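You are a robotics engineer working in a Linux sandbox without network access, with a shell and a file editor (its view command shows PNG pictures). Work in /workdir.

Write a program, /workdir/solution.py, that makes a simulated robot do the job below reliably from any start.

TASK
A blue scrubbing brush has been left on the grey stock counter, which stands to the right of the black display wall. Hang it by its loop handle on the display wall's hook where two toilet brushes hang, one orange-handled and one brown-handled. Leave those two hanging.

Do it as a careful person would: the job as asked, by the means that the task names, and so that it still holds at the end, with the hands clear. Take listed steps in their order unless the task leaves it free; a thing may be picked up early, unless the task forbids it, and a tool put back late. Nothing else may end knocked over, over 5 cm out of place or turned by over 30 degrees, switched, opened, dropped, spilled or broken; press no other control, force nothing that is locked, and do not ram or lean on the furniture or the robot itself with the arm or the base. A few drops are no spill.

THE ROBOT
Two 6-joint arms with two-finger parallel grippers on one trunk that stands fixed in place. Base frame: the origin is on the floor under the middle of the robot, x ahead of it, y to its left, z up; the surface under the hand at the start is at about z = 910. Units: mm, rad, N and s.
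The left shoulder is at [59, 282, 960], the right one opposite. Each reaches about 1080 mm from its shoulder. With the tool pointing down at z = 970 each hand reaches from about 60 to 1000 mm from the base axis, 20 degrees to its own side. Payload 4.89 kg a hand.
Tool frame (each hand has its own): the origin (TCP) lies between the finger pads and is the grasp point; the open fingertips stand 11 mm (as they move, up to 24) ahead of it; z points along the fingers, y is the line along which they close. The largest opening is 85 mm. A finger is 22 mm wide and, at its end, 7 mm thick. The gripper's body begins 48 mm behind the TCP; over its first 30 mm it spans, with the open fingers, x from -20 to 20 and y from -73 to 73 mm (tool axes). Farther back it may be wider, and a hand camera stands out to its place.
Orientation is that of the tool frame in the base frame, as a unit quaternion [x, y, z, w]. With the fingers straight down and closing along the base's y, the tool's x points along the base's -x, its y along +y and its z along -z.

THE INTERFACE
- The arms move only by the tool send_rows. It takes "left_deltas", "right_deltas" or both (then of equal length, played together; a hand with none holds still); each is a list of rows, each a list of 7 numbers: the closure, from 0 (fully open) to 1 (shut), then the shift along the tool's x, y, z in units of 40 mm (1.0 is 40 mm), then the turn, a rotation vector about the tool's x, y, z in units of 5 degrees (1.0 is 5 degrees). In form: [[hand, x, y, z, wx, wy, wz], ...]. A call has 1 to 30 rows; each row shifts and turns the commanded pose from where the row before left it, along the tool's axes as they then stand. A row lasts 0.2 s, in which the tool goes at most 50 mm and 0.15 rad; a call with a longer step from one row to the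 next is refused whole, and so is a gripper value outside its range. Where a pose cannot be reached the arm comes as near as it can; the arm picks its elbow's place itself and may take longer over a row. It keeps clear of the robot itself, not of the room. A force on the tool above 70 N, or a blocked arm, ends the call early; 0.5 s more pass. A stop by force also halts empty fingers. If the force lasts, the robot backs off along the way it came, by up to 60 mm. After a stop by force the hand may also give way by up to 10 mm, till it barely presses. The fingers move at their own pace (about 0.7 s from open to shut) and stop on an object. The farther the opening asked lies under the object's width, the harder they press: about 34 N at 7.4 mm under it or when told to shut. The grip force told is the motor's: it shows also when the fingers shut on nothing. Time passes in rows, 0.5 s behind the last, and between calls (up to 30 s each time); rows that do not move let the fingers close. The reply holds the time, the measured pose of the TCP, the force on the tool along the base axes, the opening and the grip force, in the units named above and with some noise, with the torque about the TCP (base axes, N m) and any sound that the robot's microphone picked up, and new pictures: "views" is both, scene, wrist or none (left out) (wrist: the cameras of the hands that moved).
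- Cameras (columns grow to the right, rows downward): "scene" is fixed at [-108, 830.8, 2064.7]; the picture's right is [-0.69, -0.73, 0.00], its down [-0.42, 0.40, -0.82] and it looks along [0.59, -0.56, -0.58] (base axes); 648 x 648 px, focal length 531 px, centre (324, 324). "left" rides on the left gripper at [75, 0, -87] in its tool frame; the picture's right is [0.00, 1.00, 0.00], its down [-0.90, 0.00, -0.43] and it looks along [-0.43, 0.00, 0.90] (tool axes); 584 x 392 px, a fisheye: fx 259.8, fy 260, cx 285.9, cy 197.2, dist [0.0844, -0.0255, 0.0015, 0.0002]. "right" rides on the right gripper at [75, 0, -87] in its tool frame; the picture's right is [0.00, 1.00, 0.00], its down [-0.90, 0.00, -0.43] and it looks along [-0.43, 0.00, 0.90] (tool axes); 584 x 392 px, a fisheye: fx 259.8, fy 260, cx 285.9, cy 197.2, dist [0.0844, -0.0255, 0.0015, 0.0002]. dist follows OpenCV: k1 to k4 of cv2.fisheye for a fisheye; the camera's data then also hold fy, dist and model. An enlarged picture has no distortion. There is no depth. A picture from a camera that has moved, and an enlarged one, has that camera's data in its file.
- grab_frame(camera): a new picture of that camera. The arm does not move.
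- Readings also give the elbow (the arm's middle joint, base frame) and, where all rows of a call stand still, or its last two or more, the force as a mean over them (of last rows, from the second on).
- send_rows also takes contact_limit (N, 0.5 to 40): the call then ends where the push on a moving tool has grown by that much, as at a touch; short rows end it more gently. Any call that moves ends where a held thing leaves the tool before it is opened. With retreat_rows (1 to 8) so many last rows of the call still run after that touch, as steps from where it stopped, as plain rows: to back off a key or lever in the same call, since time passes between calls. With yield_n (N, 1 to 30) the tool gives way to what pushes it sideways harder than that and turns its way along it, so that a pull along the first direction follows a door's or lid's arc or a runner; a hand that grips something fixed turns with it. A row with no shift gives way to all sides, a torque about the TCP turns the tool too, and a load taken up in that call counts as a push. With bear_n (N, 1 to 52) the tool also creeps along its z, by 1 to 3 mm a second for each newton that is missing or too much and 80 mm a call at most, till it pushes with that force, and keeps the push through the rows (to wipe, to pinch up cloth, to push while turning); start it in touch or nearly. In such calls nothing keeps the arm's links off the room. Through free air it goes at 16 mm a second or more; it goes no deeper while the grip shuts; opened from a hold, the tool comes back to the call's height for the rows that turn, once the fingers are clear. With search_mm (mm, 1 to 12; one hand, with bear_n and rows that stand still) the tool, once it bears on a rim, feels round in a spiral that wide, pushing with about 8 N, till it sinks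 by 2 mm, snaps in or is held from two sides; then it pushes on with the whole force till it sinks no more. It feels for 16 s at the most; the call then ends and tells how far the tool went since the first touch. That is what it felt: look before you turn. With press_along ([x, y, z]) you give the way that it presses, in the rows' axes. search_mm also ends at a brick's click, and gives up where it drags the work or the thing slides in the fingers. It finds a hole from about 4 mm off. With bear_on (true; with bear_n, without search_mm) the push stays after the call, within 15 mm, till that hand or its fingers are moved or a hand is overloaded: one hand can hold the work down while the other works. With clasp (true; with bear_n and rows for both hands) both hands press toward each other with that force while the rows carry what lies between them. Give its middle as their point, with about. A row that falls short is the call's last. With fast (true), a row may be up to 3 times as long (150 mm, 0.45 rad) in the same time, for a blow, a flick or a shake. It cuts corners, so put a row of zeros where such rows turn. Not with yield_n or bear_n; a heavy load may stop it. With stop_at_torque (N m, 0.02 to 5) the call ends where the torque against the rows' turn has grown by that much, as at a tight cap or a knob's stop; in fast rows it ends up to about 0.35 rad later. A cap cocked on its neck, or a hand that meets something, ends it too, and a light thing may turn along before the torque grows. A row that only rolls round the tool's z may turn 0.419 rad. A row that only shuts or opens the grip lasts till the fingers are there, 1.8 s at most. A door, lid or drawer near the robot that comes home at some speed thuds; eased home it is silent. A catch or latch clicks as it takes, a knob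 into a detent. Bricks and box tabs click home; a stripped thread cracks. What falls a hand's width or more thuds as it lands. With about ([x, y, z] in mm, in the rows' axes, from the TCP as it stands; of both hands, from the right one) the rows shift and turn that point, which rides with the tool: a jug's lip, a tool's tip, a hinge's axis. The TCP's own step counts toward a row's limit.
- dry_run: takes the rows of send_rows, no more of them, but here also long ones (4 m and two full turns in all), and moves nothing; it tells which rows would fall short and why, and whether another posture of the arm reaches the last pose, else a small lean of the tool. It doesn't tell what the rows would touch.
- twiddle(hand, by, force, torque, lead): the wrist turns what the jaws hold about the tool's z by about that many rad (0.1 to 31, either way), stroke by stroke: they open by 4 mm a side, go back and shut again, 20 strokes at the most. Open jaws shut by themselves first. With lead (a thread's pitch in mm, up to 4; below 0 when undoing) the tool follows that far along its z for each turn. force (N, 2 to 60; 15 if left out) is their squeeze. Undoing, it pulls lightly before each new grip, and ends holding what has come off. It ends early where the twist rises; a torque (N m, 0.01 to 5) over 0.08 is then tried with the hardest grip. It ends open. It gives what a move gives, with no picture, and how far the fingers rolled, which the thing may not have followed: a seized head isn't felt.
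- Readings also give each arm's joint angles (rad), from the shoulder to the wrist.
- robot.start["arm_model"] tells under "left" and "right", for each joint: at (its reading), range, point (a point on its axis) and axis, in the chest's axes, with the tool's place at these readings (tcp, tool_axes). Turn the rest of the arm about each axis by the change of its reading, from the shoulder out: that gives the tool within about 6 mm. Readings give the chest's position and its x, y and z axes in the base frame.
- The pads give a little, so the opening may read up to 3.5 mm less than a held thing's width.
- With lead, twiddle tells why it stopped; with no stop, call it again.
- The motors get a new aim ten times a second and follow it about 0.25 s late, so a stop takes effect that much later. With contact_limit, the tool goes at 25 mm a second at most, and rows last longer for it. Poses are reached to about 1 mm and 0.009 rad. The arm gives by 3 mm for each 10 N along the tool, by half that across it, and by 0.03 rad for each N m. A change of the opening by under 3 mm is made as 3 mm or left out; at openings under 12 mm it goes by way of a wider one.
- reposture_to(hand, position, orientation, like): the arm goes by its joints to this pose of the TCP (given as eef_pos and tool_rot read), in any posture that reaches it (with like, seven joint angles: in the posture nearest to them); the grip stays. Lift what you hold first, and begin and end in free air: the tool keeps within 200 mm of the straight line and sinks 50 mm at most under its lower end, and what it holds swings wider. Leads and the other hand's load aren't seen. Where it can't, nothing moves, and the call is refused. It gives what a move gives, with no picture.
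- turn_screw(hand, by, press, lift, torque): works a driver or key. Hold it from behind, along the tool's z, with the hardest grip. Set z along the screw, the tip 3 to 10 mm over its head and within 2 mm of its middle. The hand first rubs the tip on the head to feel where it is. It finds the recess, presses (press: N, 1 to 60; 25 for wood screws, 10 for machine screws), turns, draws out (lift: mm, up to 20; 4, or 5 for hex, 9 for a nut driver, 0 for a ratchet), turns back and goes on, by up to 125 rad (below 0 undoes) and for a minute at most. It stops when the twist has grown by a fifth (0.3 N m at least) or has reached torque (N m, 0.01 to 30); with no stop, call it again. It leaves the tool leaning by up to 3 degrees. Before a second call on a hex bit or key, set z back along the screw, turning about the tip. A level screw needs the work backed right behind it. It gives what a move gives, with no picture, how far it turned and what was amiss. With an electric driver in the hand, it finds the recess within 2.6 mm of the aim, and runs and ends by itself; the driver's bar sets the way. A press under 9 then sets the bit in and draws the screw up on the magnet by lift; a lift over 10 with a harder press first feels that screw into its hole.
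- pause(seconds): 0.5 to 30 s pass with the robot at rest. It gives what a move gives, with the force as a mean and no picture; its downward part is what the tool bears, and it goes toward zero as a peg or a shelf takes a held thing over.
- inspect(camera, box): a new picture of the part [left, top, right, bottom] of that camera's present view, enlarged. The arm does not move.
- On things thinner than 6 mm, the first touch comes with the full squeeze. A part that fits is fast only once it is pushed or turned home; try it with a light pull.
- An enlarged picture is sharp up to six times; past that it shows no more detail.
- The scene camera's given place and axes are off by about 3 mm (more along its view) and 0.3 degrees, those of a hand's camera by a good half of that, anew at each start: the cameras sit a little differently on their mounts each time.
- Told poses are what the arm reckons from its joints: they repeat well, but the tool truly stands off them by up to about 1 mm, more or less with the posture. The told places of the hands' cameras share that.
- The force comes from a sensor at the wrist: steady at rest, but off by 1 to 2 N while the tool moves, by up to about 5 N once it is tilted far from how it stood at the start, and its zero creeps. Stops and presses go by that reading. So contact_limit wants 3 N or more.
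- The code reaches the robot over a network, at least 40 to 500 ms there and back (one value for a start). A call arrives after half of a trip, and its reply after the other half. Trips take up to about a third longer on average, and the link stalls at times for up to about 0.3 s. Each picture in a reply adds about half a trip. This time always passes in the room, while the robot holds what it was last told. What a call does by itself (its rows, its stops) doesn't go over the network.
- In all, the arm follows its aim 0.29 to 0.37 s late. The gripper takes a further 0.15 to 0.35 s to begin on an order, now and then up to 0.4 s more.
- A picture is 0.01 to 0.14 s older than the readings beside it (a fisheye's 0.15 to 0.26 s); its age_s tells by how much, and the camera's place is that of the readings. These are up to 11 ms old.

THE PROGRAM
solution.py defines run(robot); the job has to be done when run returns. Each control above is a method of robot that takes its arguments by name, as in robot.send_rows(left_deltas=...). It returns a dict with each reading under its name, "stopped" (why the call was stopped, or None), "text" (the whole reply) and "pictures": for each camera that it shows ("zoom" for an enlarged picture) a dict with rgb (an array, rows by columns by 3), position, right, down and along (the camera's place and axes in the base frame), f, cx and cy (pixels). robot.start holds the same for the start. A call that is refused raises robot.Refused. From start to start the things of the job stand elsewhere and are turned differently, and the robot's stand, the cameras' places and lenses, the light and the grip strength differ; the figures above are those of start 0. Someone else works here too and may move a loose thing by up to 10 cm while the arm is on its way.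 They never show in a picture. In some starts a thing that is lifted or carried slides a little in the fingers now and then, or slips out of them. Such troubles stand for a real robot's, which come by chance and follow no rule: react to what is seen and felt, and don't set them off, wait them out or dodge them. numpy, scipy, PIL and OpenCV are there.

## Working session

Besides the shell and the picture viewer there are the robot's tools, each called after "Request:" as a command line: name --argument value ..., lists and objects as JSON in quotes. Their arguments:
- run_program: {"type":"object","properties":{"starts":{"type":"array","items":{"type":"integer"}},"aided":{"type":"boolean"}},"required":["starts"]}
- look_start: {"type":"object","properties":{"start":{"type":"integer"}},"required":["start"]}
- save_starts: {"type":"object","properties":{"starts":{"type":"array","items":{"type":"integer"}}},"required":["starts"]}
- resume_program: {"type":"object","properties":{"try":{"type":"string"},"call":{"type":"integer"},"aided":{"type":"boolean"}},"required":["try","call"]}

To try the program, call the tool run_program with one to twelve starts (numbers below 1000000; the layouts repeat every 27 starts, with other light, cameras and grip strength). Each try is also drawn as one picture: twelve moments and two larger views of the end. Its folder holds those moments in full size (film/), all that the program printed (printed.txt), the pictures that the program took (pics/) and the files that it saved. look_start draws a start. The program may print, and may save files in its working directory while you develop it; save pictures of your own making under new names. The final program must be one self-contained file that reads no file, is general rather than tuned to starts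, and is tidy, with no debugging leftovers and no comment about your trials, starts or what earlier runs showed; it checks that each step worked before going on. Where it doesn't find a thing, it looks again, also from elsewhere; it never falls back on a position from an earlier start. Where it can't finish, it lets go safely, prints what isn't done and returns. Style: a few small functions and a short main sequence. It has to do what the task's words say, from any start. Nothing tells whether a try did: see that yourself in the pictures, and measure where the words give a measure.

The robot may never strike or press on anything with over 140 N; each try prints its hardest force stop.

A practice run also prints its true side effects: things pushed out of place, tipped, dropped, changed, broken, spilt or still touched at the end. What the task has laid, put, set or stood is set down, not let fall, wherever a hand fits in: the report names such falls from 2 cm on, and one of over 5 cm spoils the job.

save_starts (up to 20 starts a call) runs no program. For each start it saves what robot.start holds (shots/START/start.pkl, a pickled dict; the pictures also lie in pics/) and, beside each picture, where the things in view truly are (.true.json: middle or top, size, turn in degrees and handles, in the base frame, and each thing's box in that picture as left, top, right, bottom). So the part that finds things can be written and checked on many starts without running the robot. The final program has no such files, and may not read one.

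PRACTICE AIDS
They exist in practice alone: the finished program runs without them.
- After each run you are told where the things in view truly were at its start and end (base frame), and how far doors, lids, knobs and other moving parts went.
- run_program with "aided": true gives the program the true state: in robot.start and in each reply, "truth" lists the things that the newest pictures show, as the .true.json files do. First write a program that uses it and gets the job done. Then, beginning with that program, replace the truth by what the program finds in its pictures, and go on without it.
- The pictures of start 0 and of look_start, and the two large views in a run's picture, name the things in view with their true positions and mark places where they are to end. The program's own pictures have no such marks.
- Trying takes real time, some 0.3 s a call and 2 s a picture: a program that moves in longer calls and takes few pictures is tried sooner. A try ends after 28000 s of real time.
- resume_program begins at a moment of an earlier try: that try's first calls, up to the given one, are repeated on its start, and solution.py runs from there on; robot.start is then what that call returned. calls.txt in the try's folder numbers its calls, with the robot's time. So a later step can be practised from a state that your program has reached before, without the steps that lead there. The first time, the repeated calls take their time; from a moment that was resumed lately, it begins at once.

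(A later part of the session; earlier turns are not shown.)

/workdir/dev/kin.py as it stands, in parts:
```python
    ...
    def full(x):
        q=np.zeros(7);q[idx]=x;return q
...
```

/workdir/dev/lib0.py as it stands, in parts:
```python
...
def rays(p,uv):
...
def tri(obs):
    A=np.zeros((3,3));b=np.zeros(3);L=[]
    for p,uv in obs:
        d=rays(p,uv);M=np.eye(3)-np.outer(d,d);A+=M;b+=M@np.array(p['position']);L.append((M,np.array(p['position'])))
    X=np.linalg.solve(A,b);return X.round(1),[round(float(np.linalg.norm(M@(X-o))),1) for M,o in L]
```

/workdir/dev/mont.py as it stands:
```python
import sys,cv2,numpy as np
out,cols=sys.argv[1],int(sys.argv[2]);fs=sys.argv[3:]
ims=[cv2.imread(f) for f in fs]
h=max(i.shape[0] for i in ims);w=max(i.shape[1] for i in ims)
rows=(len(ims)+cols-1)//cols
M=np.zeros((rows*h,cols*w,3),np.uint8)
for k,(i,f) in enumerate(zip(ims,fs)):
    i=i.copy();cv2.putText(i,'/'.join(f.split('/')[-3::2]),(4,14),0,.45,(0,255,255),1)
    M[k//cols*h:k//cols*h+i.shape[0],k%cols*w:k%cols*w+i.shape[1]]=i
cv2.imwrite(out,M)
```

Request:
run_program --starts '[4]' --aided true

```text
start 4: the program ran to its end; ended at 48 s after 40 calls; force stops 0; side effects: none; picture: runs/004_start4/film.png
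truly, at the start (base frame, mm): scrubbing brush middle [427.0, -218.0, 952.0], turned 11.0 degrees; brush hook top [607.0, 599.0, 1659.0], turned -90.0 degrees; rubber stamp middle [500.0, -430.0, 949.0], turned -90.0 degrees; light switch rocker middle [828.0, -150.0, 1243.0], turned to 7.0 degrees (shut -7.0, open 7.0); tape dispenser middle [670.0, -250.0, 946.0], turned -96.0 degrees; orange-handled curved toilet brush middle [630.0, 596.0, 1440.0], turned -90.0 degrees; ink pad middle [670.0, -470.0, 918.0], turned -90.0 degrees; delivery card middle [330.0, -470.0, 911.0], turned -86.0 degrees; brown-handled curved toilet brush middle [727.0, 597.0, 1440.0], turned -90.0 degrees
truly, at the end (base frame, mm): scrubbing brush middle [426.0, -159.0, 952.0], turned 12.0 degrees; brush hook top [607.0, 599.0, 1659.0], turned -90.0 degrees; brush ticket holder middle [481.0, 607.0, 1754.0], turned to 0.0 degrees (shut 0.0, open 80.0); boxed squeegee middle [579.0, 753.0, 1755.0], turned -90.0 degrees; orange-handled curved toilet brush middle [630.0, 596.0, 1440.0], turned -90.0 degrees; boxed squeegee middle [620.0, 755.0, 1755.0], turned -90.0 degrees; boxed squeegee middle [661.0, 756.0, 1755.0], turned -90.0 degrees; rubber stamp middle [500.0, -430.0, 949.0], turned -90.0 degrees; light switch rocker middle [828.0, -150.0, 1243.0], turned to 7.0 degrees (shut -7.0, open 7.0); tape dispenser middle [670.0, -250.0, 946.0], turned -96.0 degrees; brown-handled curved toilet brush middle [727.0, 597.0, 1440.0], turned -90.0 degrees; boxed squeegee middle [702.0, 756.0, 1755.0], turned -90.0 degrees; squeegee ticket holder middle [390.0, 754.0, 1910.0], turned to 0.0 degrees (shut 0.0, open 120.0); boxed squeegee middle [742.0, 758.0, 1754.0], turned -90.0 degrees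; ink pad middle [670.0, -470.0, 918.0], turned -90.0 degrees; delivery card middle [330.0, -470.0, 911.0], turned -86.0 degrees
truly, parts that move: light switch rocker turns from -7 (shut) to 7 (open) degrees: 7 at the start, 7 to 7 on the way, 7 at the end; top stock counter drawer slides from 0 (shut) to 475 (open) mm: 0 at the start, 0 to 0 on the way, 0 at the end; stapler arm turns from 0 (shut) to 9 (open) degrees: -0 at the start, -0 to -0 on the way, -0 at the end; second stock counter drawer slides from 0 (shut) to 475 (open) mm: 0 at the start, 0 to 0 on the way, 0 at the end; brush ticket holder turns from 0 (shut) to 80 (open) degrees: 0 at the start, 0 to 0 on the way, 0 at the end; squeegee ticket holder turns from 0 (shut) to 120 (open) degrees: 0 at the start, 0 to 0 on the way, 0 at the end
54, 0.159] [0.1, -1.9, -0.1]
[ 494.65179152 -214.07708813 1065.33189625]
right err [-0.1  0.4  0.2] 0.003 [0.127, 0.389, 0.0, 1.293, 0.925, 1.508, 0.12] [-0.9, -1.3, 0.3]
c0 [174, 84, 399, 309] 2.34 times; it has an f, cx and cy of its own
[ 389.25472135 -232.77493793 1058.42456551]
right err [ 0.1  0.3 -0.2] 0.005 [0.065, -0.459, 0.0, 2.199, 1.927, 1.438, 0.086] [0.6, 0.9, -0.5]
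c1 [166, 77, 407, 318] 2.15 times; it has an f, cx and cy of its own
[ 441.97938446 -127.31017717 1066.92731298]
right err [-1.  -0.6  0.4] 0.006 [0.545, 0.367, 0.0, 1.332, 1.025, 1.916, 0.789] [0.3, -2.5, -0.1]
c2 [180, 90, 393, 303] 2.50 times; it has an f, cx and cy of its own
right err [ 1.6 -0.2 -0.6] 0.01 [0.009, -0.059, 0.0, 1.405, 1.337, 1.573, 0.014] [0.4, 0.4, -1.1]
left err [0.1 0.2 0.1] 0.002 [0.009, -0.098, 0.0, 1.107, 1.012, 1.569, 0.007] [0.1, -0.2, -0.2]
t: 36.0
left_eef_pos: [415.2, 524.7, 1622.4]
left_tool_rot: [0.455, 0.169, 0.818, -0.307]
left_wrist_force: [-3.7, 1.9, -1.4]
left_moment: [0.3, 0.21, -0.6]
left_gripper_width: 85.2
left_grip_force: 0.0
left_joint angles: [-0.578, -0.506, 0.0, 1.395, -0.122, -1.688, -0.077]
left_elbow: [-109.0, 302.0, 1332.1]
right_eef_pos: [513.7, -282.2, 1229.5]
right_tool_rot: [0.003, 1.0, -0.002, -0.004]
right_wrist_force: [0.0, 0.9, 0.1]
right_moment: [-0.12, 0.0, 0.01]
right_gripper_width: 85.2
right_grip_force: 0.1
right_joint angles: [0.01, -0.059, 0.0, 1.405, 1.339, 1.574, 0.016]
right_elbow: [35.2, -413.0, 1384.1]
chest position: [-0.0, 0.1, 959.9]
chest axes: [[1.0, 0.0, 0.0], [0.0, 1.0, 0.0], [0.0, 0.0, 1.0]]
hardest press of base, trunk or arm so far: 33 N
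stops so far: 1
h0 [192, 84, 433, 326] 2.07 times; it has an f, cx and cy of its own
h0t [206, 126, 317, 237] 5.07 times; it has an f, cx and cy of its own
left err [ 0.1  0.2 -0.3] 0.007 [-0.075, -0.225, 0.0, 1.347, 0.602, -2.485, -0.944] [-3.0, 3.7, -1.8]
h1 [195, 66, 469, 339] 1.69 times; it has an f, cx and cy of its own
h1t [194, 125, 307, 237] 4.93 times; it has an f, cx and cy of its own
left err [ 0.2 -0.   0.2] 0.005 [-0.588, -0.571, 0.0, 1.611, 0.199, -1.669, -0.093] [-3.3, 2.9, -1.5]
h2 [194, 91, 431, 328] 2.12 times; it has an f, cx and cy of its own
h2t [210, 125, 316, 231] 5.31 times; it has an f, cx and cy of its own
left err [-0.4 -0.6 -0. ] 0.005 [-1.007, -0.55, 0.0, 1.834, 0.833, -1.157, 0.684] [-4.2, 1.7, -0.8]
h3 [165, 87, 427, 349] 1.87 times; it has an f, cx and cy of its own
h3t [215, 96, 338, 220] 4.48 times; it has an f, cx and cy of its own
```

```bash
cd /workdir; head -30 runs/004_start4/printed.txt; ls runs/004_start4 runs/004_start4/pics/*.png; python3 dev/mont.py dev/m.png 3 $(ls runs/004_start4/pics/*.png | tail -12)
```

```text
[ 457.30216656 -218.         1089.20388679]
right err [-0.2  0.5  0.2] 0.003 [0.134, 0.101, 0.0, 1.552, 1.213, 1.517, 0.12] [-1.0, 0.2, 0.1]
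b0 [177, 87, 395, 305] 2.43 times; it has an f, cx and cy of its own
[ 442.95197507 -326.18509336 1044.50545487]
right err [-0.3 -0.4 -0.2] 0.004 [-0.611, -0.038, 0.0, 2.011, 1.038, 0.836, 0.552] [0.4, -0.2, 0.3]
b1 [178, 88, 393, 304] 2.46 times; it has an f, cx and cy of its own
[ 450.71574736 -368.29730235 1001.59855361]
right err [ 1.  -0.4 -0.1] 0.008 [-0.716, 0.319, 0.0, 1.946, 0.757, 0.838, 0.155] [0.3, -1.5, -0.3]
b2 [184, 95, 385, 297] 2.67 times; it has an f, cx and cy of its own
[ 400.82424133 -352.10565977 1019.71871989]
STOP stopped in row 3 (right hand): the arm was blocked; the commanded pose is now the measured one
right err [ 35.6 -11.3 -12.4] 0.279 [-0.759, 0.216, 0.0, 2.033, 0.81, 0.815, 0.143] [0.5, -2.7, 0.9]
b3 [184, 94, 389, 299] 2.62 times; it has an f, cx and cy of its own
right err [ 0.7  0.  -0.2] 0.004 [-0.698, -0.127, 0.0, 1.85, 0.297, 0.754, 0.159] [0.1, -1.9, -0.1]
[ 494.65179152 -214.07708813 1065.33189625]
right err [-0.1  0.4  0.2] 0.003 [0.127, 0.389, 0.0, 1.293, 0.925, 1.508, 0.12] [-0.9, -1.3, 0.3]
c0 [174, 84, 399, 309] 2.34 times; it has an f, cx and cy of its own
[ 389.25472135 -232.77493793 1058.42456551]
right err [ 0.1  0.3 -0.2] 0.005 [0.065, -0.459, 0.0, 2.199, 1.927, 1.438, 0.086] [0.6, 0.9, -0.5]
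c1 [166, 77, 407, 318] 2.15 times; it has an f, cx and cy of its own
[ 441.97938446 -127.31017717 1066.92731298]
right err [-1.  -0.6  0.4] 0.006 [0.545, 0.367, 0.0, 1.332, 1.025, 1.916, 0.789] [0.3, -2.5, -0.1]
c2 [180, 90, 393, 303] 2.50 times; it has an f, cx and cy of its own
right err [ 1.6 -0.2 -0.6] 0.01 [0.009, -0.059, 0.0, 1.405, 1.337, 1.573, 0.014] [0.4, 0.4, -1.1]
left err [0.1 0.2 0.1] 0.002 [0.009, -0.098, 0.0, 1.107, 1.012, 1.569, 0.007] [0.1, -0.2, -0.2]
t: 36.0
left_eef_pos: [415.2, 524.7, 1622.4]
left_tool_rot: [0.455, 0.169, 0.818, -0.307]
left_wrist_force: [-3.7, 1.9, -1.4]
left_moment: [0.3, 0.21, -0.6]
runs/004_start4/pics/000_left.png
runs/004_start4/pics/000_right.png
runs/004_start4/pics/000_scene.png
runs/004_start4/pics/002_right.png
runs/004_start4/pics/003_zoom.png
runs/004_start4/pics/006_right.png
runs/004_start4/pics/007_zoom.png
runs/004_start4/pics/009_right.png
runs/004_start4/pics/010_zoom.png
runs/004_start4/pics/013_right.png
runs/004_start4/pics/014_zoom.png
runs/004_start4/pics/018_right.png
runs/004_start4/pics/019_zoom.png
runs/004_start4/pics/021_right.png
runs/004_start4/pics/022_zoom.png
runs/004_start4/pics/025_right.png
runs/004_start4/pics/026_zoom.png
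runs/004_start4/pics/031_left.png
runs/004_start4/pics/033_zoom.png
runs/004_start4/pics/034_zoom.png
runs/004_start4/pics/036_left.png
runs/004_start4/pics/037_zoom.png
runs/004_start4/pics/038_zoom.png
runs/004_start4/pics/041_left.png
runs/004_start4/pics/042_zoom.png
runs/004_start4/pics/043_zoom.png
runs/004_start4/pics/045_left.png
runs/004_start4/pics/046_zoom.png
runs/004_start4/pics/047_zoom.png

runs/004_start4:
calls.txt
film
film.png
pics
printed.txt
solution.py
views.pkl
```

View /workdir/dev/m.png

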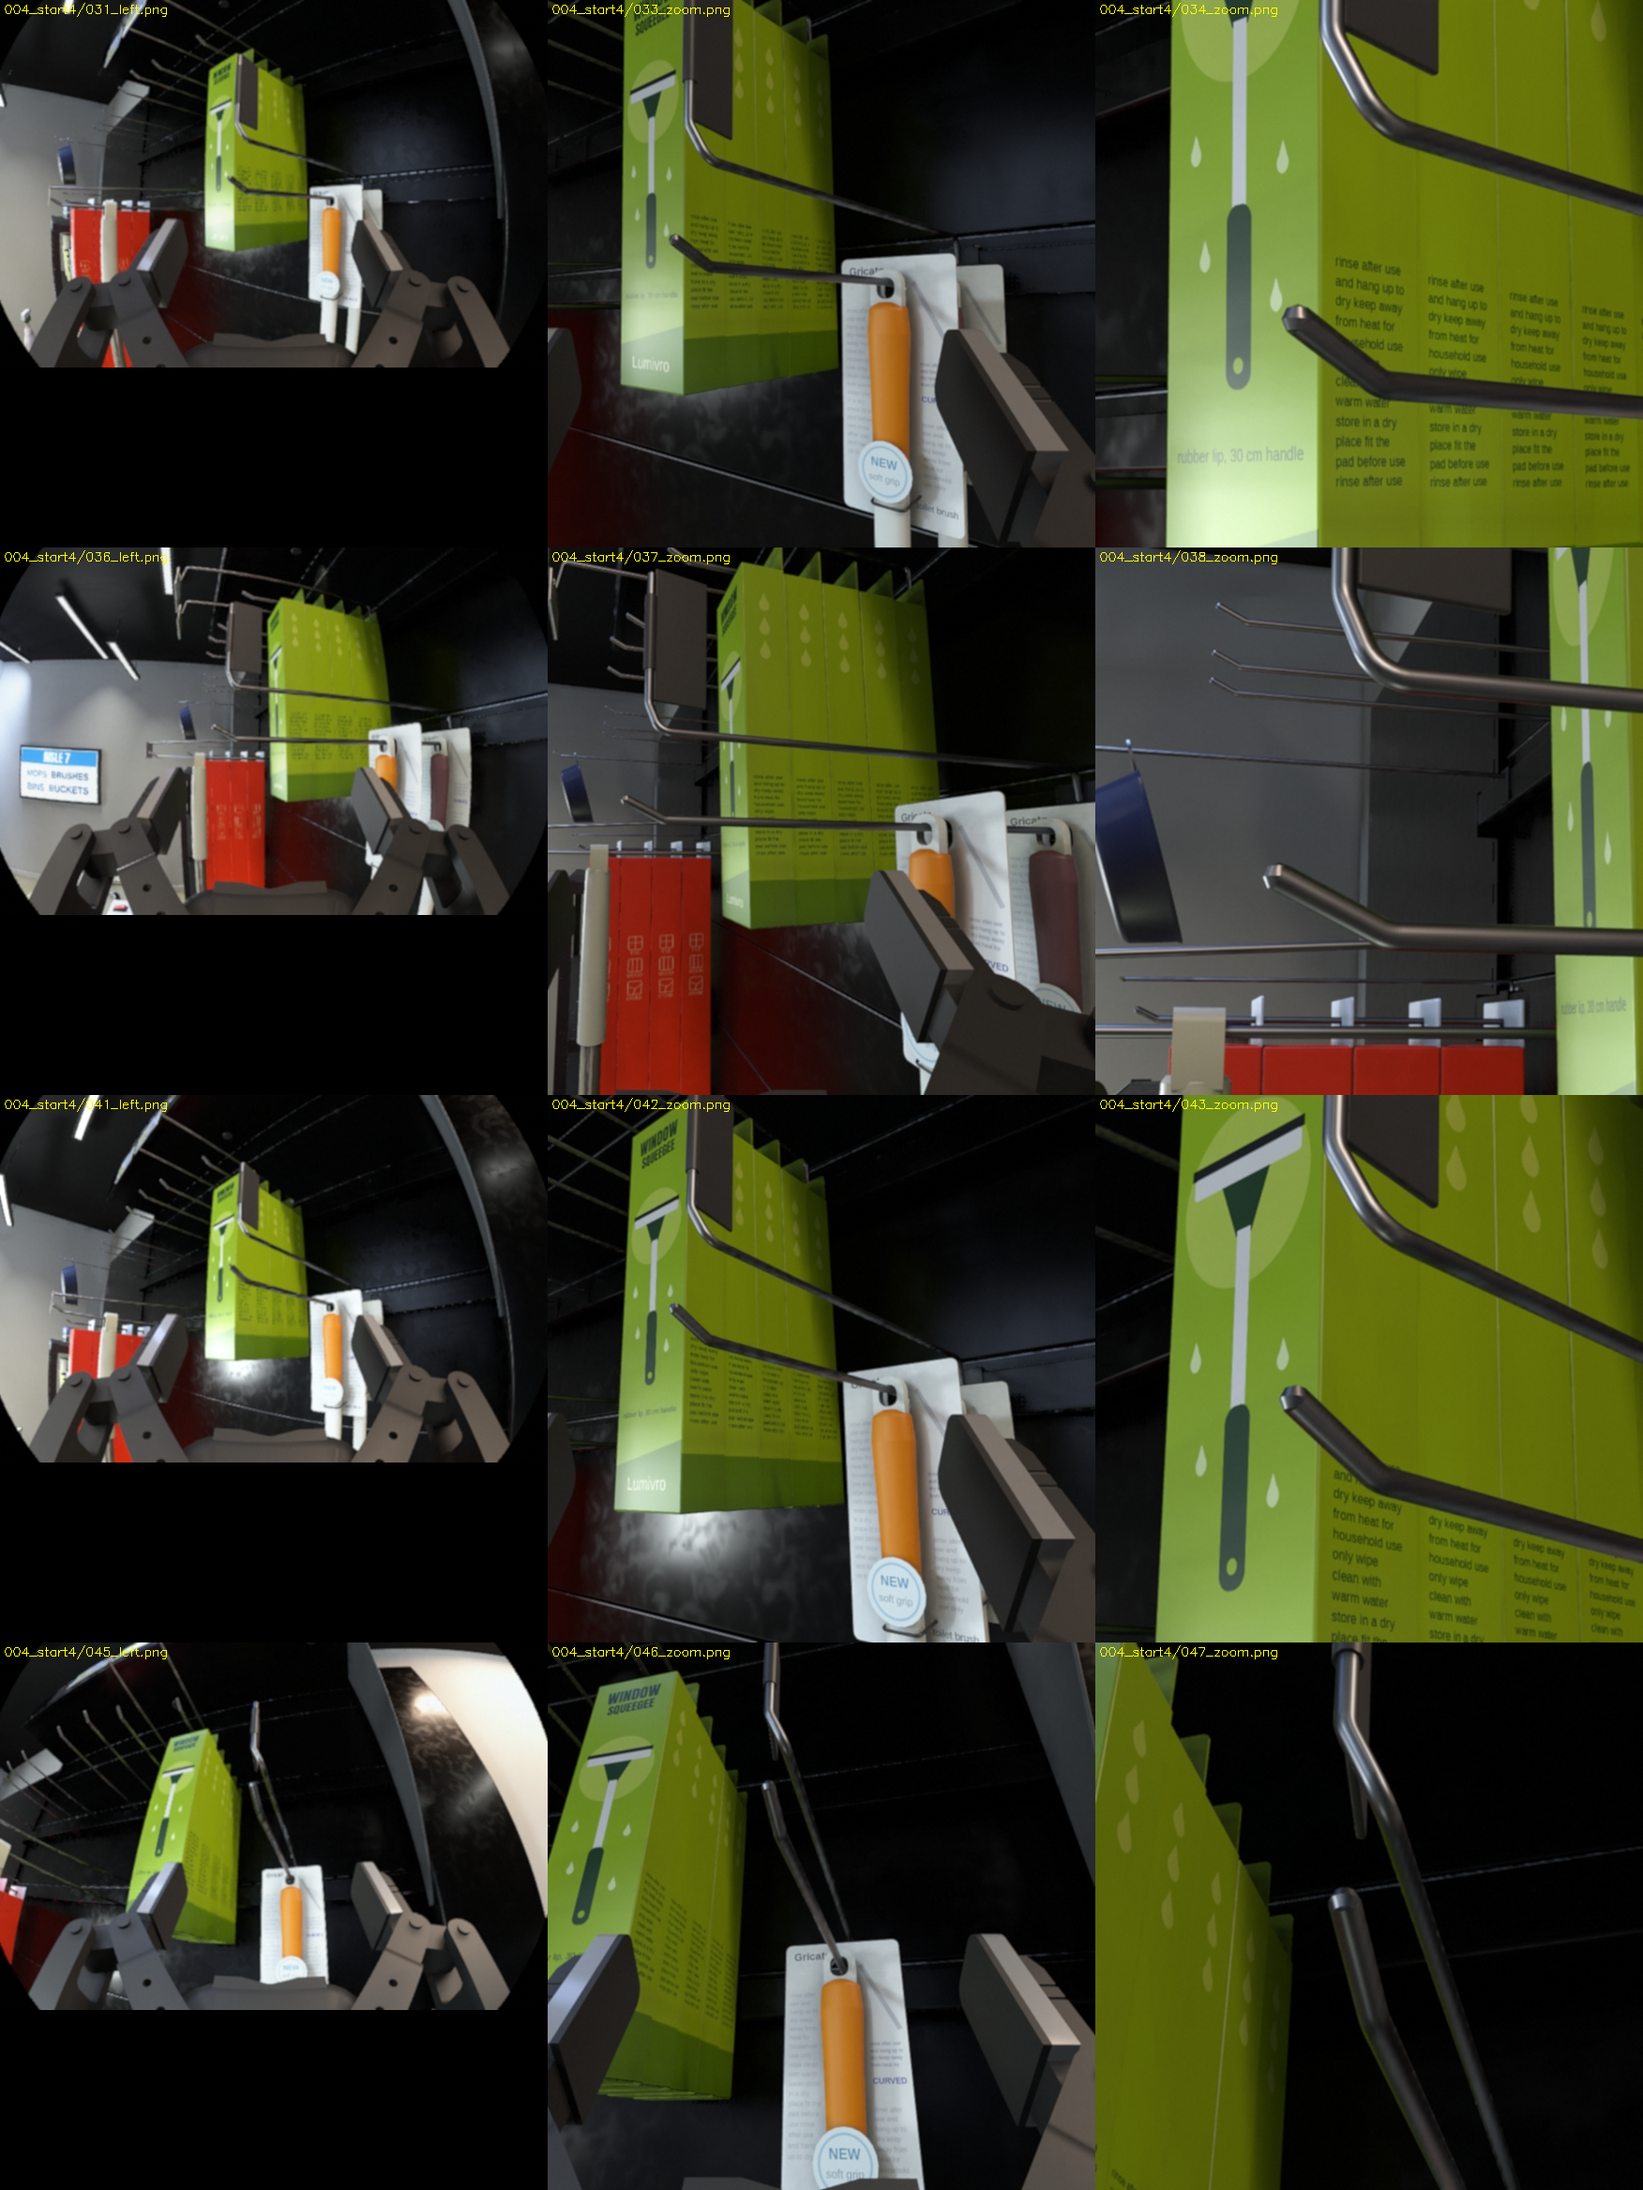

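```bash
cd /workdir; python3 dev/mont.py dev/m.png 3 $(ls runs/004_start4/pics/*zoom.png | head -7 | grep -v 014)
cd dev; cat > t3.py <<'E'
from lib0 import *
V=dict(pickle.load(open('/workdir/runs/004_start4/views.pkl','rb')))
s=1752/1659
def o(k,x,y): return (V[k],((x*s)%584,(y*s)%584))
print('tip',tri([o('h0t_z',1305,320),o('h1t_z',1284,884),o('h2t_z',1304,1411),o('h3t_z',1355,1918)]))
print('bend',tri([o('h0t_z',1397,389),o('h1t_z',1403,943),o('h2t_z',1396,1493),o('h3t_z',1390,2047)]))
print('up bend',tri([o('h0t_z',1415,131),o('h1t_z',1420,686),o('h2t_z',1413,1250)]))
print('up bend2',tri([o('h0t_z',1346,30),o('h1t_z',1357,603),o('h2t_z',1349,1165),o('h3t_z',1361,1742)]))
print('eye',tri([o('h0_z',897,287),o('h1_z',937,835),o('h2_z',900,1408),o('h3_z',847,1984)]))
print('up root',tri([o('h0_z',965,238),o('h2_z',966,1371)]))
print('orange top',tri([o('h0_z',898,306),o('h1_z',938,858),o('h2_z',901,1425),o('h3_z',848,1998)]))
print('sticker',tri([o('h0_z',894,478),o('h2_z',907,1612),o('h3_z',853,2175)]))
def ony(k,x,y,Y=599):
    p,uv=o(k,x,y);d=rays(p,uv);c=p['position'];return (c+d*(Y-c[1])/d[1]).round(1)
print(ony('h1t_z',1655,951),ony('h1t_z',1655,708),ony('h1_z',900,834),ony('h1_z',900,757),ony('h1_z',1100,775))
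E
python3 t3.py
```

```text
tip (array([ 452.3,  599.3, 1666.8]), [0.1, 0.3, 0.2, 0.1])
bend (array([ 472. ,  599.1, 1657.3]), [0.1, 0.2, 0.5, 0.7])
up bend (array([ 473.7,  597.4, 1701.1]), [0.4, 0.4, 0.4])
up bend2 (array([ 463.2,  603.1, 1716.6]), [0.8, 0.6, 1.0, 0.7])
eye (array([ 631.2,  599.9, 1656.2]), [0.4, 1.1, 1.2, 0.4])
up root (array([ 756.7,  599.7, 1701.4]), [0.8, 0.8])
orange top (array([ 628.9,  598.7, 1644.4]), [0.8, 0.9, 0.4, 2.0])
sticker (array([ 614.5,  597.9, 1544.2]), [1.2, 3.1, 4.3])
[ 516.3  599.  1657.1] [ 516.7  599.  1700.9] [ 603.7  599.  1657.1] [ 606.3  599.  1702.4] [ 773.6  599.  1702.1]
```

View /workdir/dev/m.png

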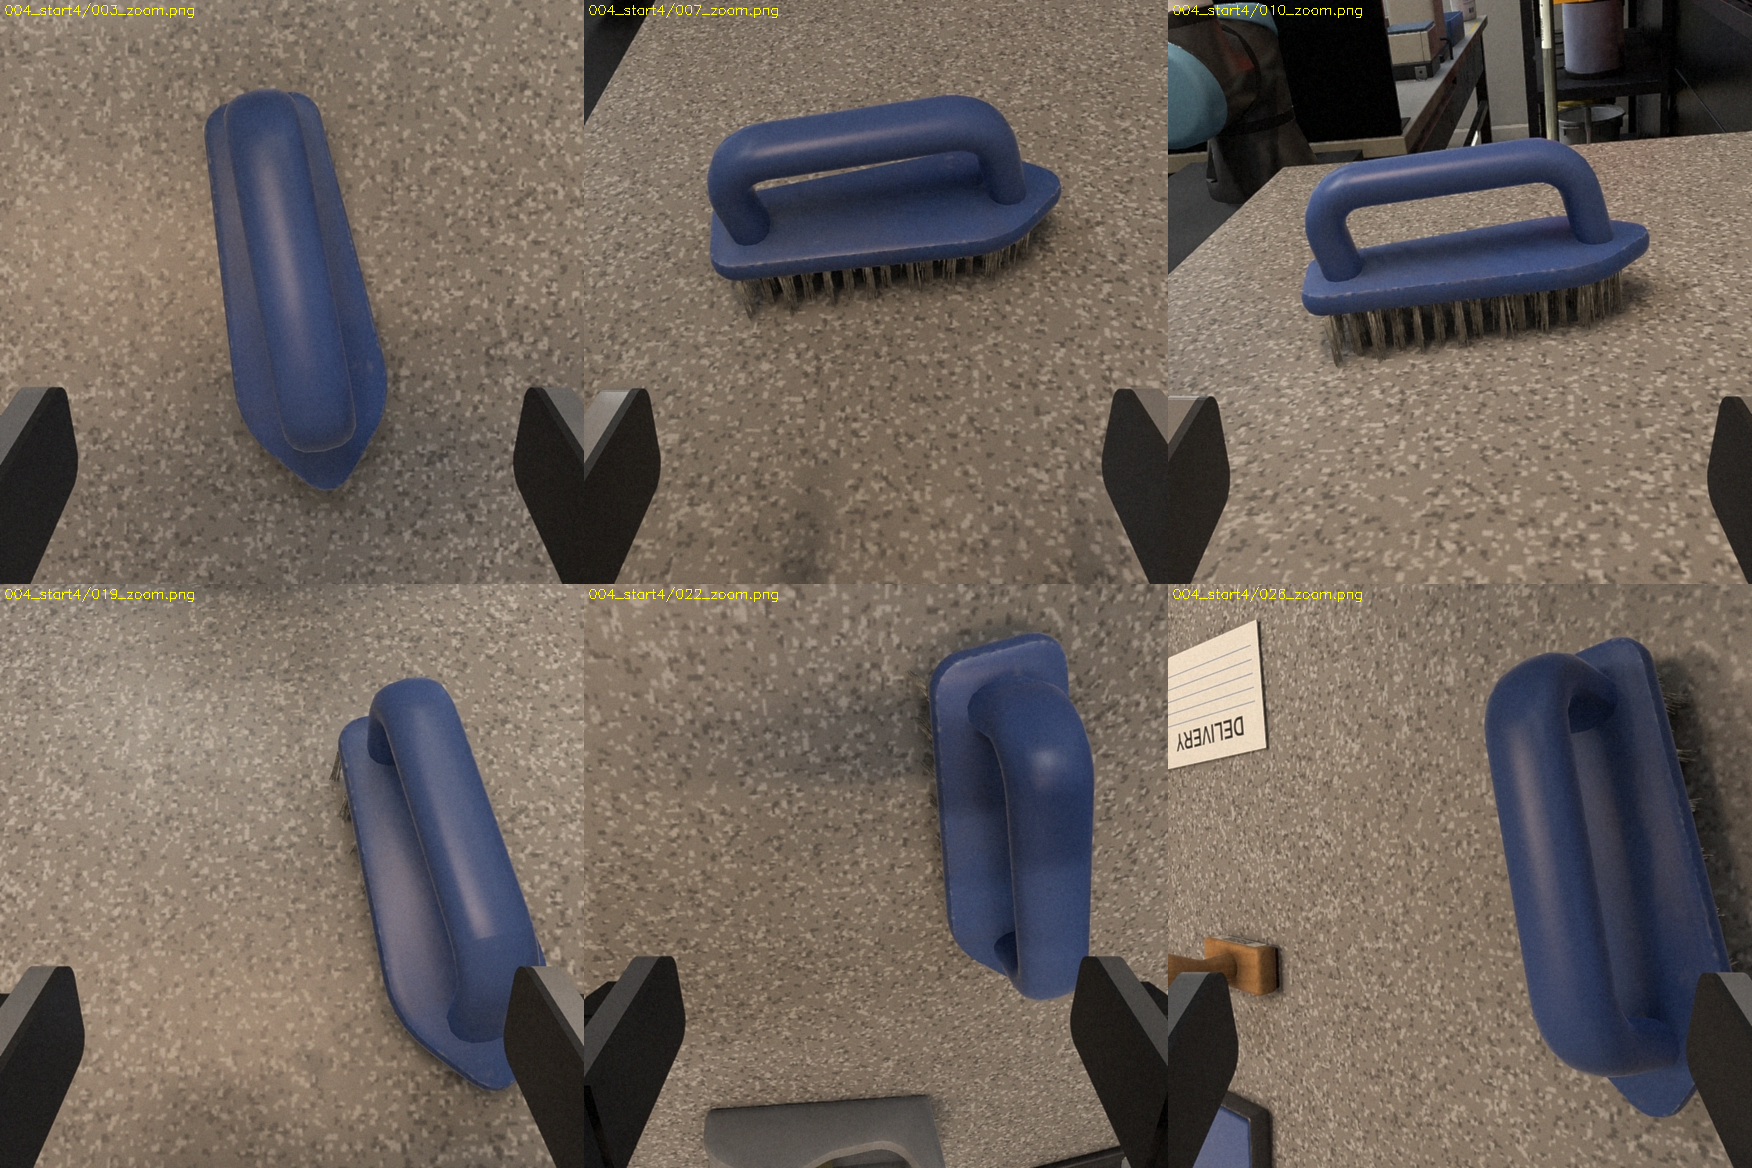

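```bash
cd /workdir/dev; cat > fitshape.py <<'E'
from lib0 import *
import cv2
from scipy.optimize import least_squares
np.set_printoptions(precision=1,suppress=True)
V=dict(pickle.load(open('/workdir/runs/004_start4/views.pkl','rb')))
def blue(p):
    c=cv2.GaussianBlur(p['rgb'].astype(np.float32),(0,0),1.0)
    m=((c[...,2]-c[...,0])/(c[...,2]+c[...,0]+10)>.10).astype(np.uint8)
    n,l,st,_=cv2.connectedComponentsWithStats(m)
    return (l==1+st[1:,4].argmax()).astype(np.uint8)
def contour(m,step=4):
    cs,_=cv2.findContours(m,cv2.RETR_LIST,cv2.CHAIN_APPROX_NONE)
    return np.vstack([c[::step,0] for c in cs if len(c)>60]).astype(float)
def seg(P,pts):
    d=np.full(P.shape[:-1],1e9)
    for a,b in zip(pts[:-1],pts[1:]):
        t=np.clip((P-a)@(b-a)/((b-a)@(b-a)),0,1)
        d=np.minimum(d,np.linalg.norm(P-a-t[...,None]*(b-a),axis=-1))
    return d
def convex(P,pts):
    pts=np.array(pts,float)
    d=seg(P,pts);ins=np.ones(d.shape,bool)
    for a,b in zip(pts[:-1],pts[1:]):
        ins&=(P-a)@np.array([a[1]-b[1],b[0]-a[0]])<0
    return np.where(ins,-d,d)
names='ur vr um vm us vs un rp z0 z1 re  a0 a1 b1 b0 wt rc hw hv'.split()
s0=np.array([-73,18,30,24,50,18,73,8,28,40,3, -66+15,-62+15,44-15,50-15,75-15,15,9,13.])
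def sdf(P,s):
    ur,vr,um,vm,us,vs,un,rp,z0,z1,re,a0,a1,b1,b0,wt,rc,hw,hv=s
    u,v,w=P[...,0],np.abs(P[...,1]),P[...,2]
    a=convex(np.stack([u,v],-1),[(ur,-1),(ur,vr),(um,vm),(us,vs),(un,0)])-rp+re
    b=np.abs(w-(z0+z1)/2)-(z1-z0)/2+re
    plate=np.hypot(np.maximum(a,0),np.maximum(b,0))+np.minimum(np.maximum(a,b),0)-re
    d=convex(np.stack([u,w],-1),[(a0,30),(a1,wt),(b1,wt),(b0,30)])-rc
    k0=np.hypot(d/hw,v/hv);k1=np.hypot(d/hw**2,v/hv**2)+1e-9
    h=np.maximum(k0*(k0-1)/k1,36-w)
    return np.minimum(plate,h)
if __name__=='__main__':
  keys=['b0_z','b1_z','b2_z','b3_z','c0_z','c1_z','c2_z']
  D=[]
  for k in keys:
    m=blue(V[k]);c=contour(m)
    if k[0]=='c': c=c[~((c[:,0]>480)&(c[:,1]>360))]
    D.append((V[k],c,rays(V[k],c),0 if k[0]=='b' else 1))
  def tf(x,j): 
    q=x[3*j:3*j+3];return np.array([q[0],q[1],910]),Rot.from_euler('z',q[2],degrees=True).as_matrix()
  x=np.r_[427,-218,11,426,-159,12,s0]
  for it in range(8):
    Pts=[]
    for p,c,d,j in D:
        o,R=tf(x,j);t0=np.linalg.norm(o+[0,0,50]-p['position']);T=t0+np.arange(-90,90,1.)
        P=p['position']+d[:,None]*T[None,:,None]
        i=sdf((P-o)@R,x[6:]).argmin(1);Pts.append(P[np.arange(len(i)),i])
    def f(x): return np.concatenate([sdf((P-tf(x,dd[3])[0])@tf(x,dd[3])[1],x[6:]) for P,dd in zip(Pts,D)]+[.1*(x[6:]-s0)])
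    r=least_squares(f,x,loss='soft_l1',f_scale=.5);x=r.x
    print(np.abs(r.fun).mean(),x[:6])
  print(dict(zip(names,x[6:].round(1).tolist())))
  ims=[]
  for P,(p,c,d,j) in zip(Pts,D):
    im=p['rgb'][...,::-1].copy();e=sdf((P-tf(x,j)[0])@tf(x,j)[1],x[6:])
    for q,ee in zip(c,e): cv2.circle(im,tuple(q.astype(int).tolist()),1,(0,255,0) if abs(ee)<.7 else (0,0,255) if ee>0 else (0,255,255),-1)
    ims.append(im)
  cv2.imwrite('m.png',np.vstack([np.hstack(ims[:3]),np.hstack(ims[4:])]))
E
python3 fitshape.py
```

```text
2.366247966375603 [ 428.2 -212.8   24.1  427.4 -156.7   12.5]
1.9343337452408118 [ 54.6 544.6  25.7 298.4 682.    7.4]
89.01402477284749 [220.4 502.7 100.5 346.7 407.7 276.1]
63.34516064799784 [281.5 343.4 103.1 353.2 250.2 207. ]
38.479093440915676 [  351.4   217.8    99.9   254.8  -102.8 -1530.6]
28.73128309298386 [  339.6   237.8   101.4   347.   -105.3 -1529. ]
27.590731472368628 [  339.1   239.3   101.    347.8  -106.7 -1530.2]
28.08887233711893 [  339.2   238.9   100.6   348.   -109.1 -1530.2]
{'ur': -342.1, 'vr': -1154.6, 'um': -44.0, 'vm': 1447.6, 'us': 234.4, 'vs': 18.2, 'un': 215.1, 'rp': 174.6, 'z0': -958.6, 'z1': -211.5, 're': -31.8, 'a0': -51.0, 'a1': -47.2, 'b1': 20.7, 'b0': 50.0, 'wt': 16.2, 'rc': 15.2, 'hw': 16.2, 'hv': -524.6}
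```

View /workdir/dev/m.png

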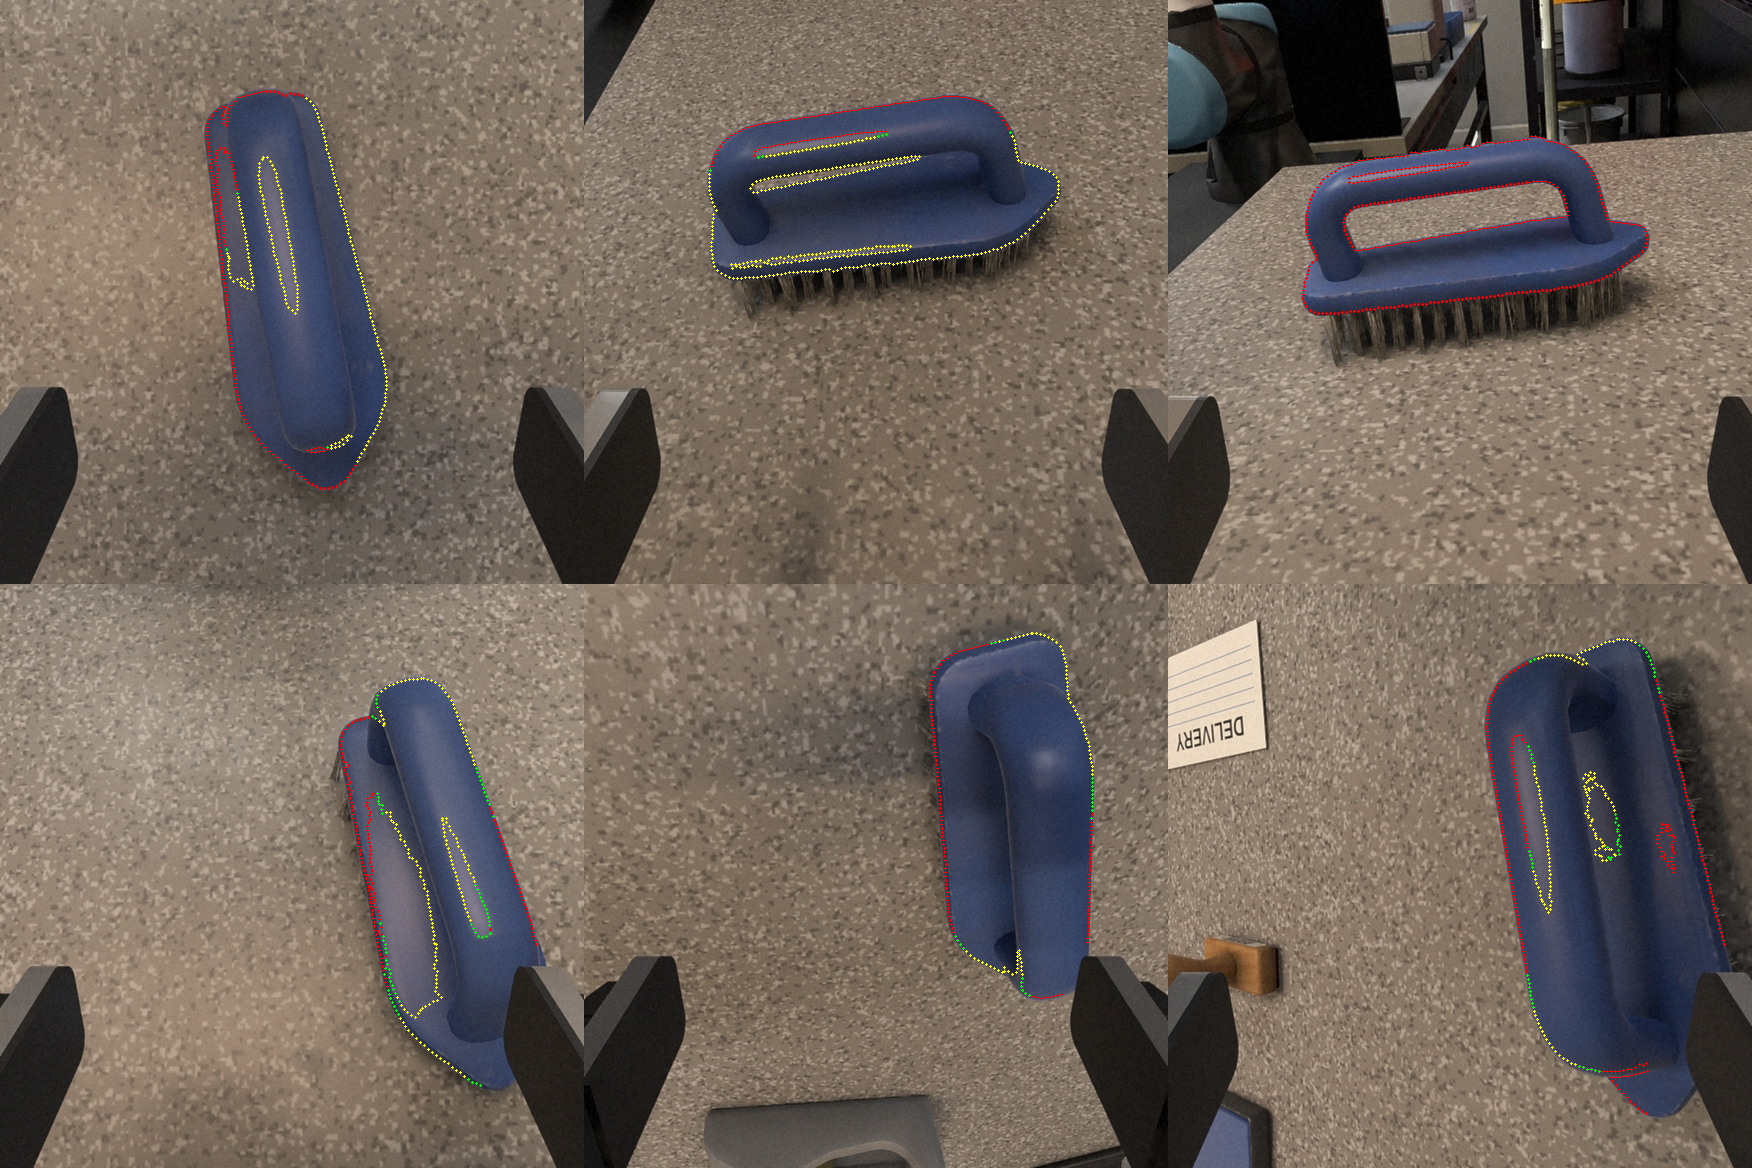

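```bash
cd /workdir/dev; python3 - <<'E'
s=open('fitshape.py').read()
s=s.replace("(c[...,2]-c[...,0])/(c[...,2]+c[...,0]+10)>.10","(c[...,2]-c[...,1])/(c[...,2]+c[...,1]+10)>.04")
s=s.replace("'b3_z',","").replace("ims[4:]","ims[3:]").replace("loss='soft_l1',f_scale=.5)","loss='cauchy',f_scale=1 if it<3 else .4,bounds=(x-2,x+2))")
open('fitshape.py','w').write(s)
E
python3 fitshape.py
```

```text
4.225010719175575 [ 429.  -217.    10.6  425.7 -158.3   12.2]
4.0268195688403114 [ 429.3 -217.1   10.8  427.3 -157.9   12.3]
3.9992558808369445 [ 428.5 -217.2   10.8  426.8 -158.    12.3]
3.9905695432800505 [ 427.9 -217.4   10.8  426.8 -158.1   12.3]
3.9083007490253503 [ 429.3 -217.1   10.8  428.  -157.8   12.2]
3.923358645790404 [ 428.7 -217.2   10.8  427.5 -157.9   12.3]
3.895737548684345 [ 428.9 -217.2   10.8  427.5 -157.9   12.3]
3.906557316408857 [ 428.7 -217.2   10.9  427.6 -157.9   12.3]
{'ur': -72.6, 'vr': 11.8, 'um': 36.9, 'vm': 19.6, 'us': 48.5, 'vs': 16.3, 'un': 68.3, 'rp': 12.1, 'z0': 27.8, 'z1': 30.1, 're': -1.1, 'a0': -43.1, 'a1': -50.0, 'b1': 27.8, 'b0': 41.6, 'wt': 57.5, 'rc': 21.1, 'hw': 6.0, 'hv': 11.9}
```

View /workdir/dev/m.png

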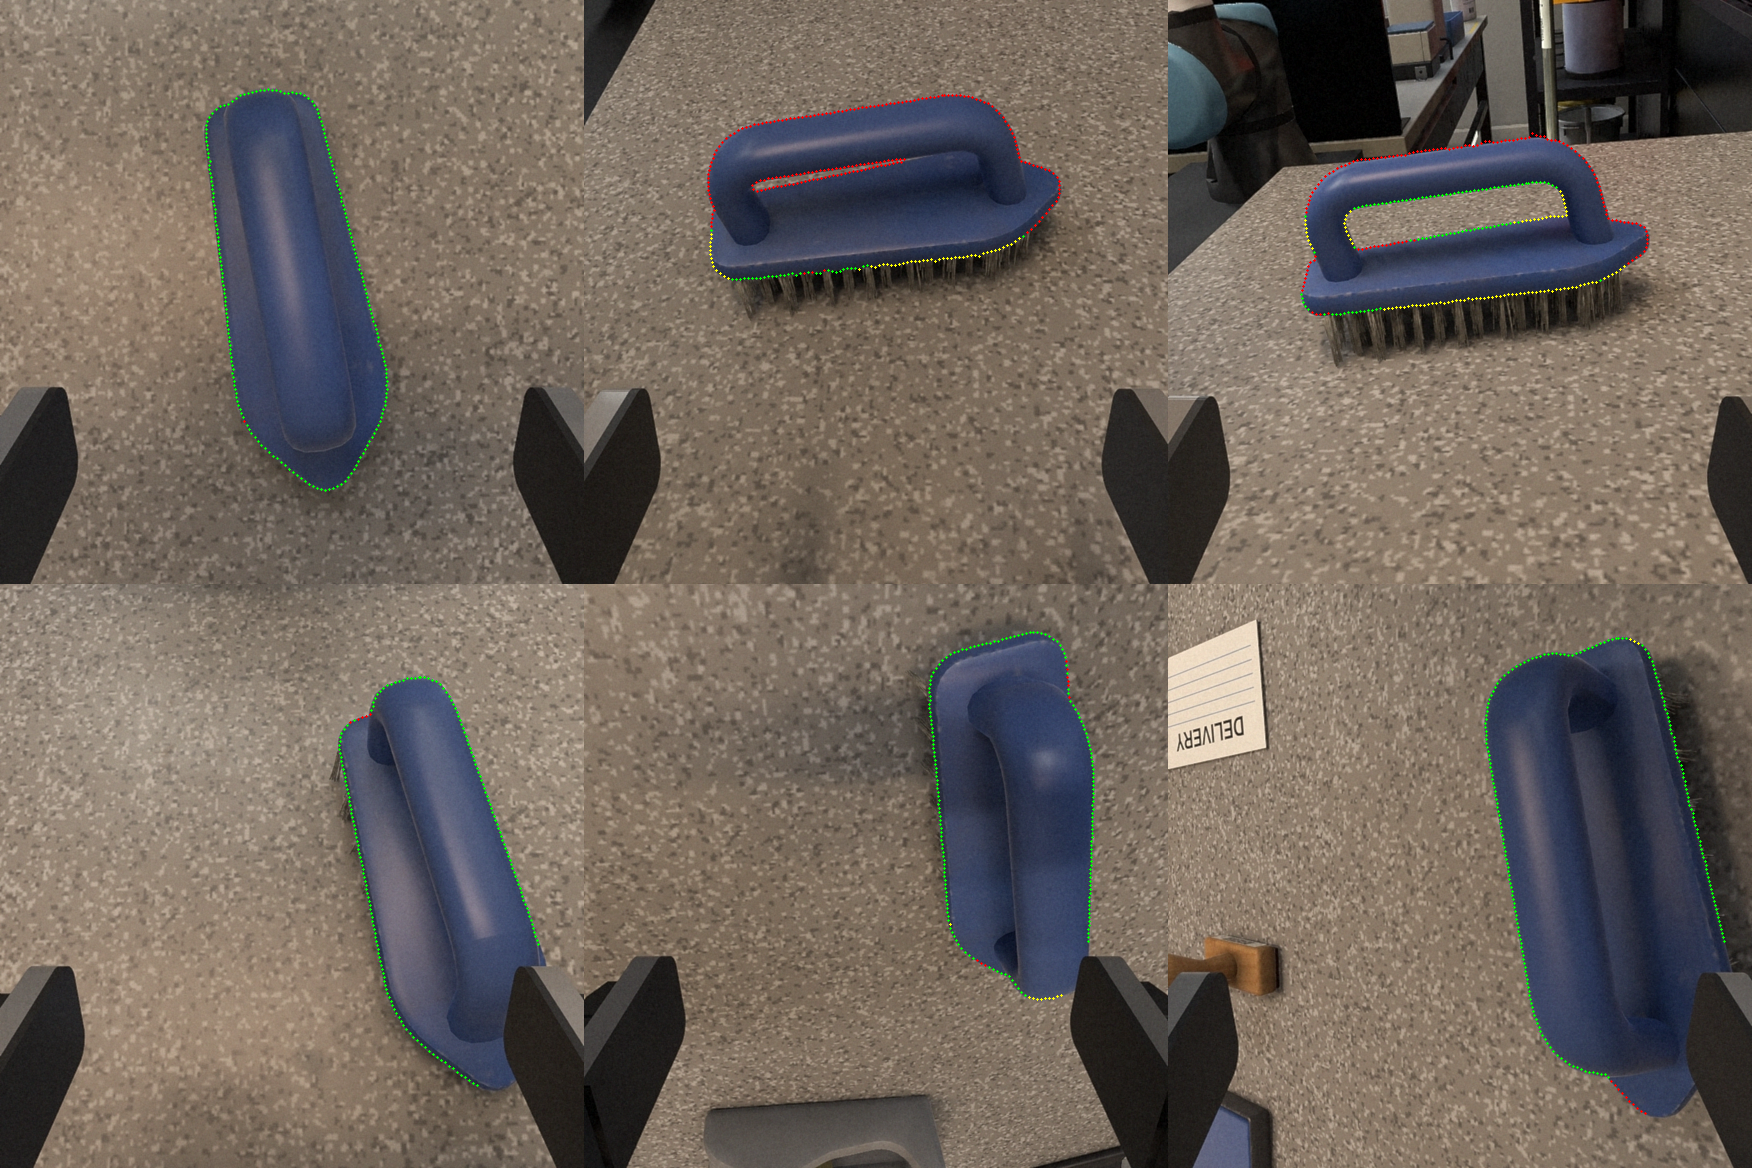

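```bash
cd /workdir/dev; sed -i "s/0 if k\[0\]=='b' else 1/0 if k=='b0_z' else 1/; s/+\[.1\*(x\[6:\]-s0)\]/+[.05*(x[6:]-s0),[3*(x[6]+x[12])]*20]/; s/range(8)/range(12)/" fitshape.py; python3 fitshape.py
```

```text
0.5635816658963314 [ 426.3 -216.1   10.4  425.7 -158.4   12.2]
0.3912095065273246 [ 426.9 -218.1   10.8  425.6 -158.5   12.3]
0.2746487069436652 [ 426.2 -217.6   10.6  425.3 -158.6   12.2]
0.24139573084634472 [ 426.5 -217.7   10.8  425.4 -158.6   12.2]
0.23318775934014632 [ 426.5 -217.7   10.8  425.3 -158.6   12.2]
0.23299216772291798 [ 426.6 -217.7   10.8  425.4 -158.5   12.2]
0.23266929384693333 [ 426.6 -217.7   10.8  425.3 -158.5   12.2]
0.2323555367608998 [ 426.6 -217.7   10.8  425.4 -158.5   12.3]
0.23236710979965225 [ 426.6 -217.7   10.8  425.4 -158.5   12.2]
0.23249817903709244 [ 426.6 -217.7   10.8  425.4 -158.5   12.2]
0.23246822150707333 [ 426.6 -217.7   10.8  425.4 -158.5   12.3]
0.23243893211962316 [ 426.6 -217.7   10.8  425.4 -158.5   12.3]
{'ur': -69.7, 'vr': 12.0, 'um': 37.8, 'vm': 19.6, 'us': 50.1, 'vs': 16.5, 'un': 69.7, 'rp': 11.5, 'z0': 25.7, 'z1': 34.6, 're': -0.8, 'a0': -45.7, 'a1': -46.9, 'b1': 29.5, 'b0': 38.1, 'wt': 56.9, 'rc': 18.8, 'hw': 9.4, 'hv': 13.0}
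```

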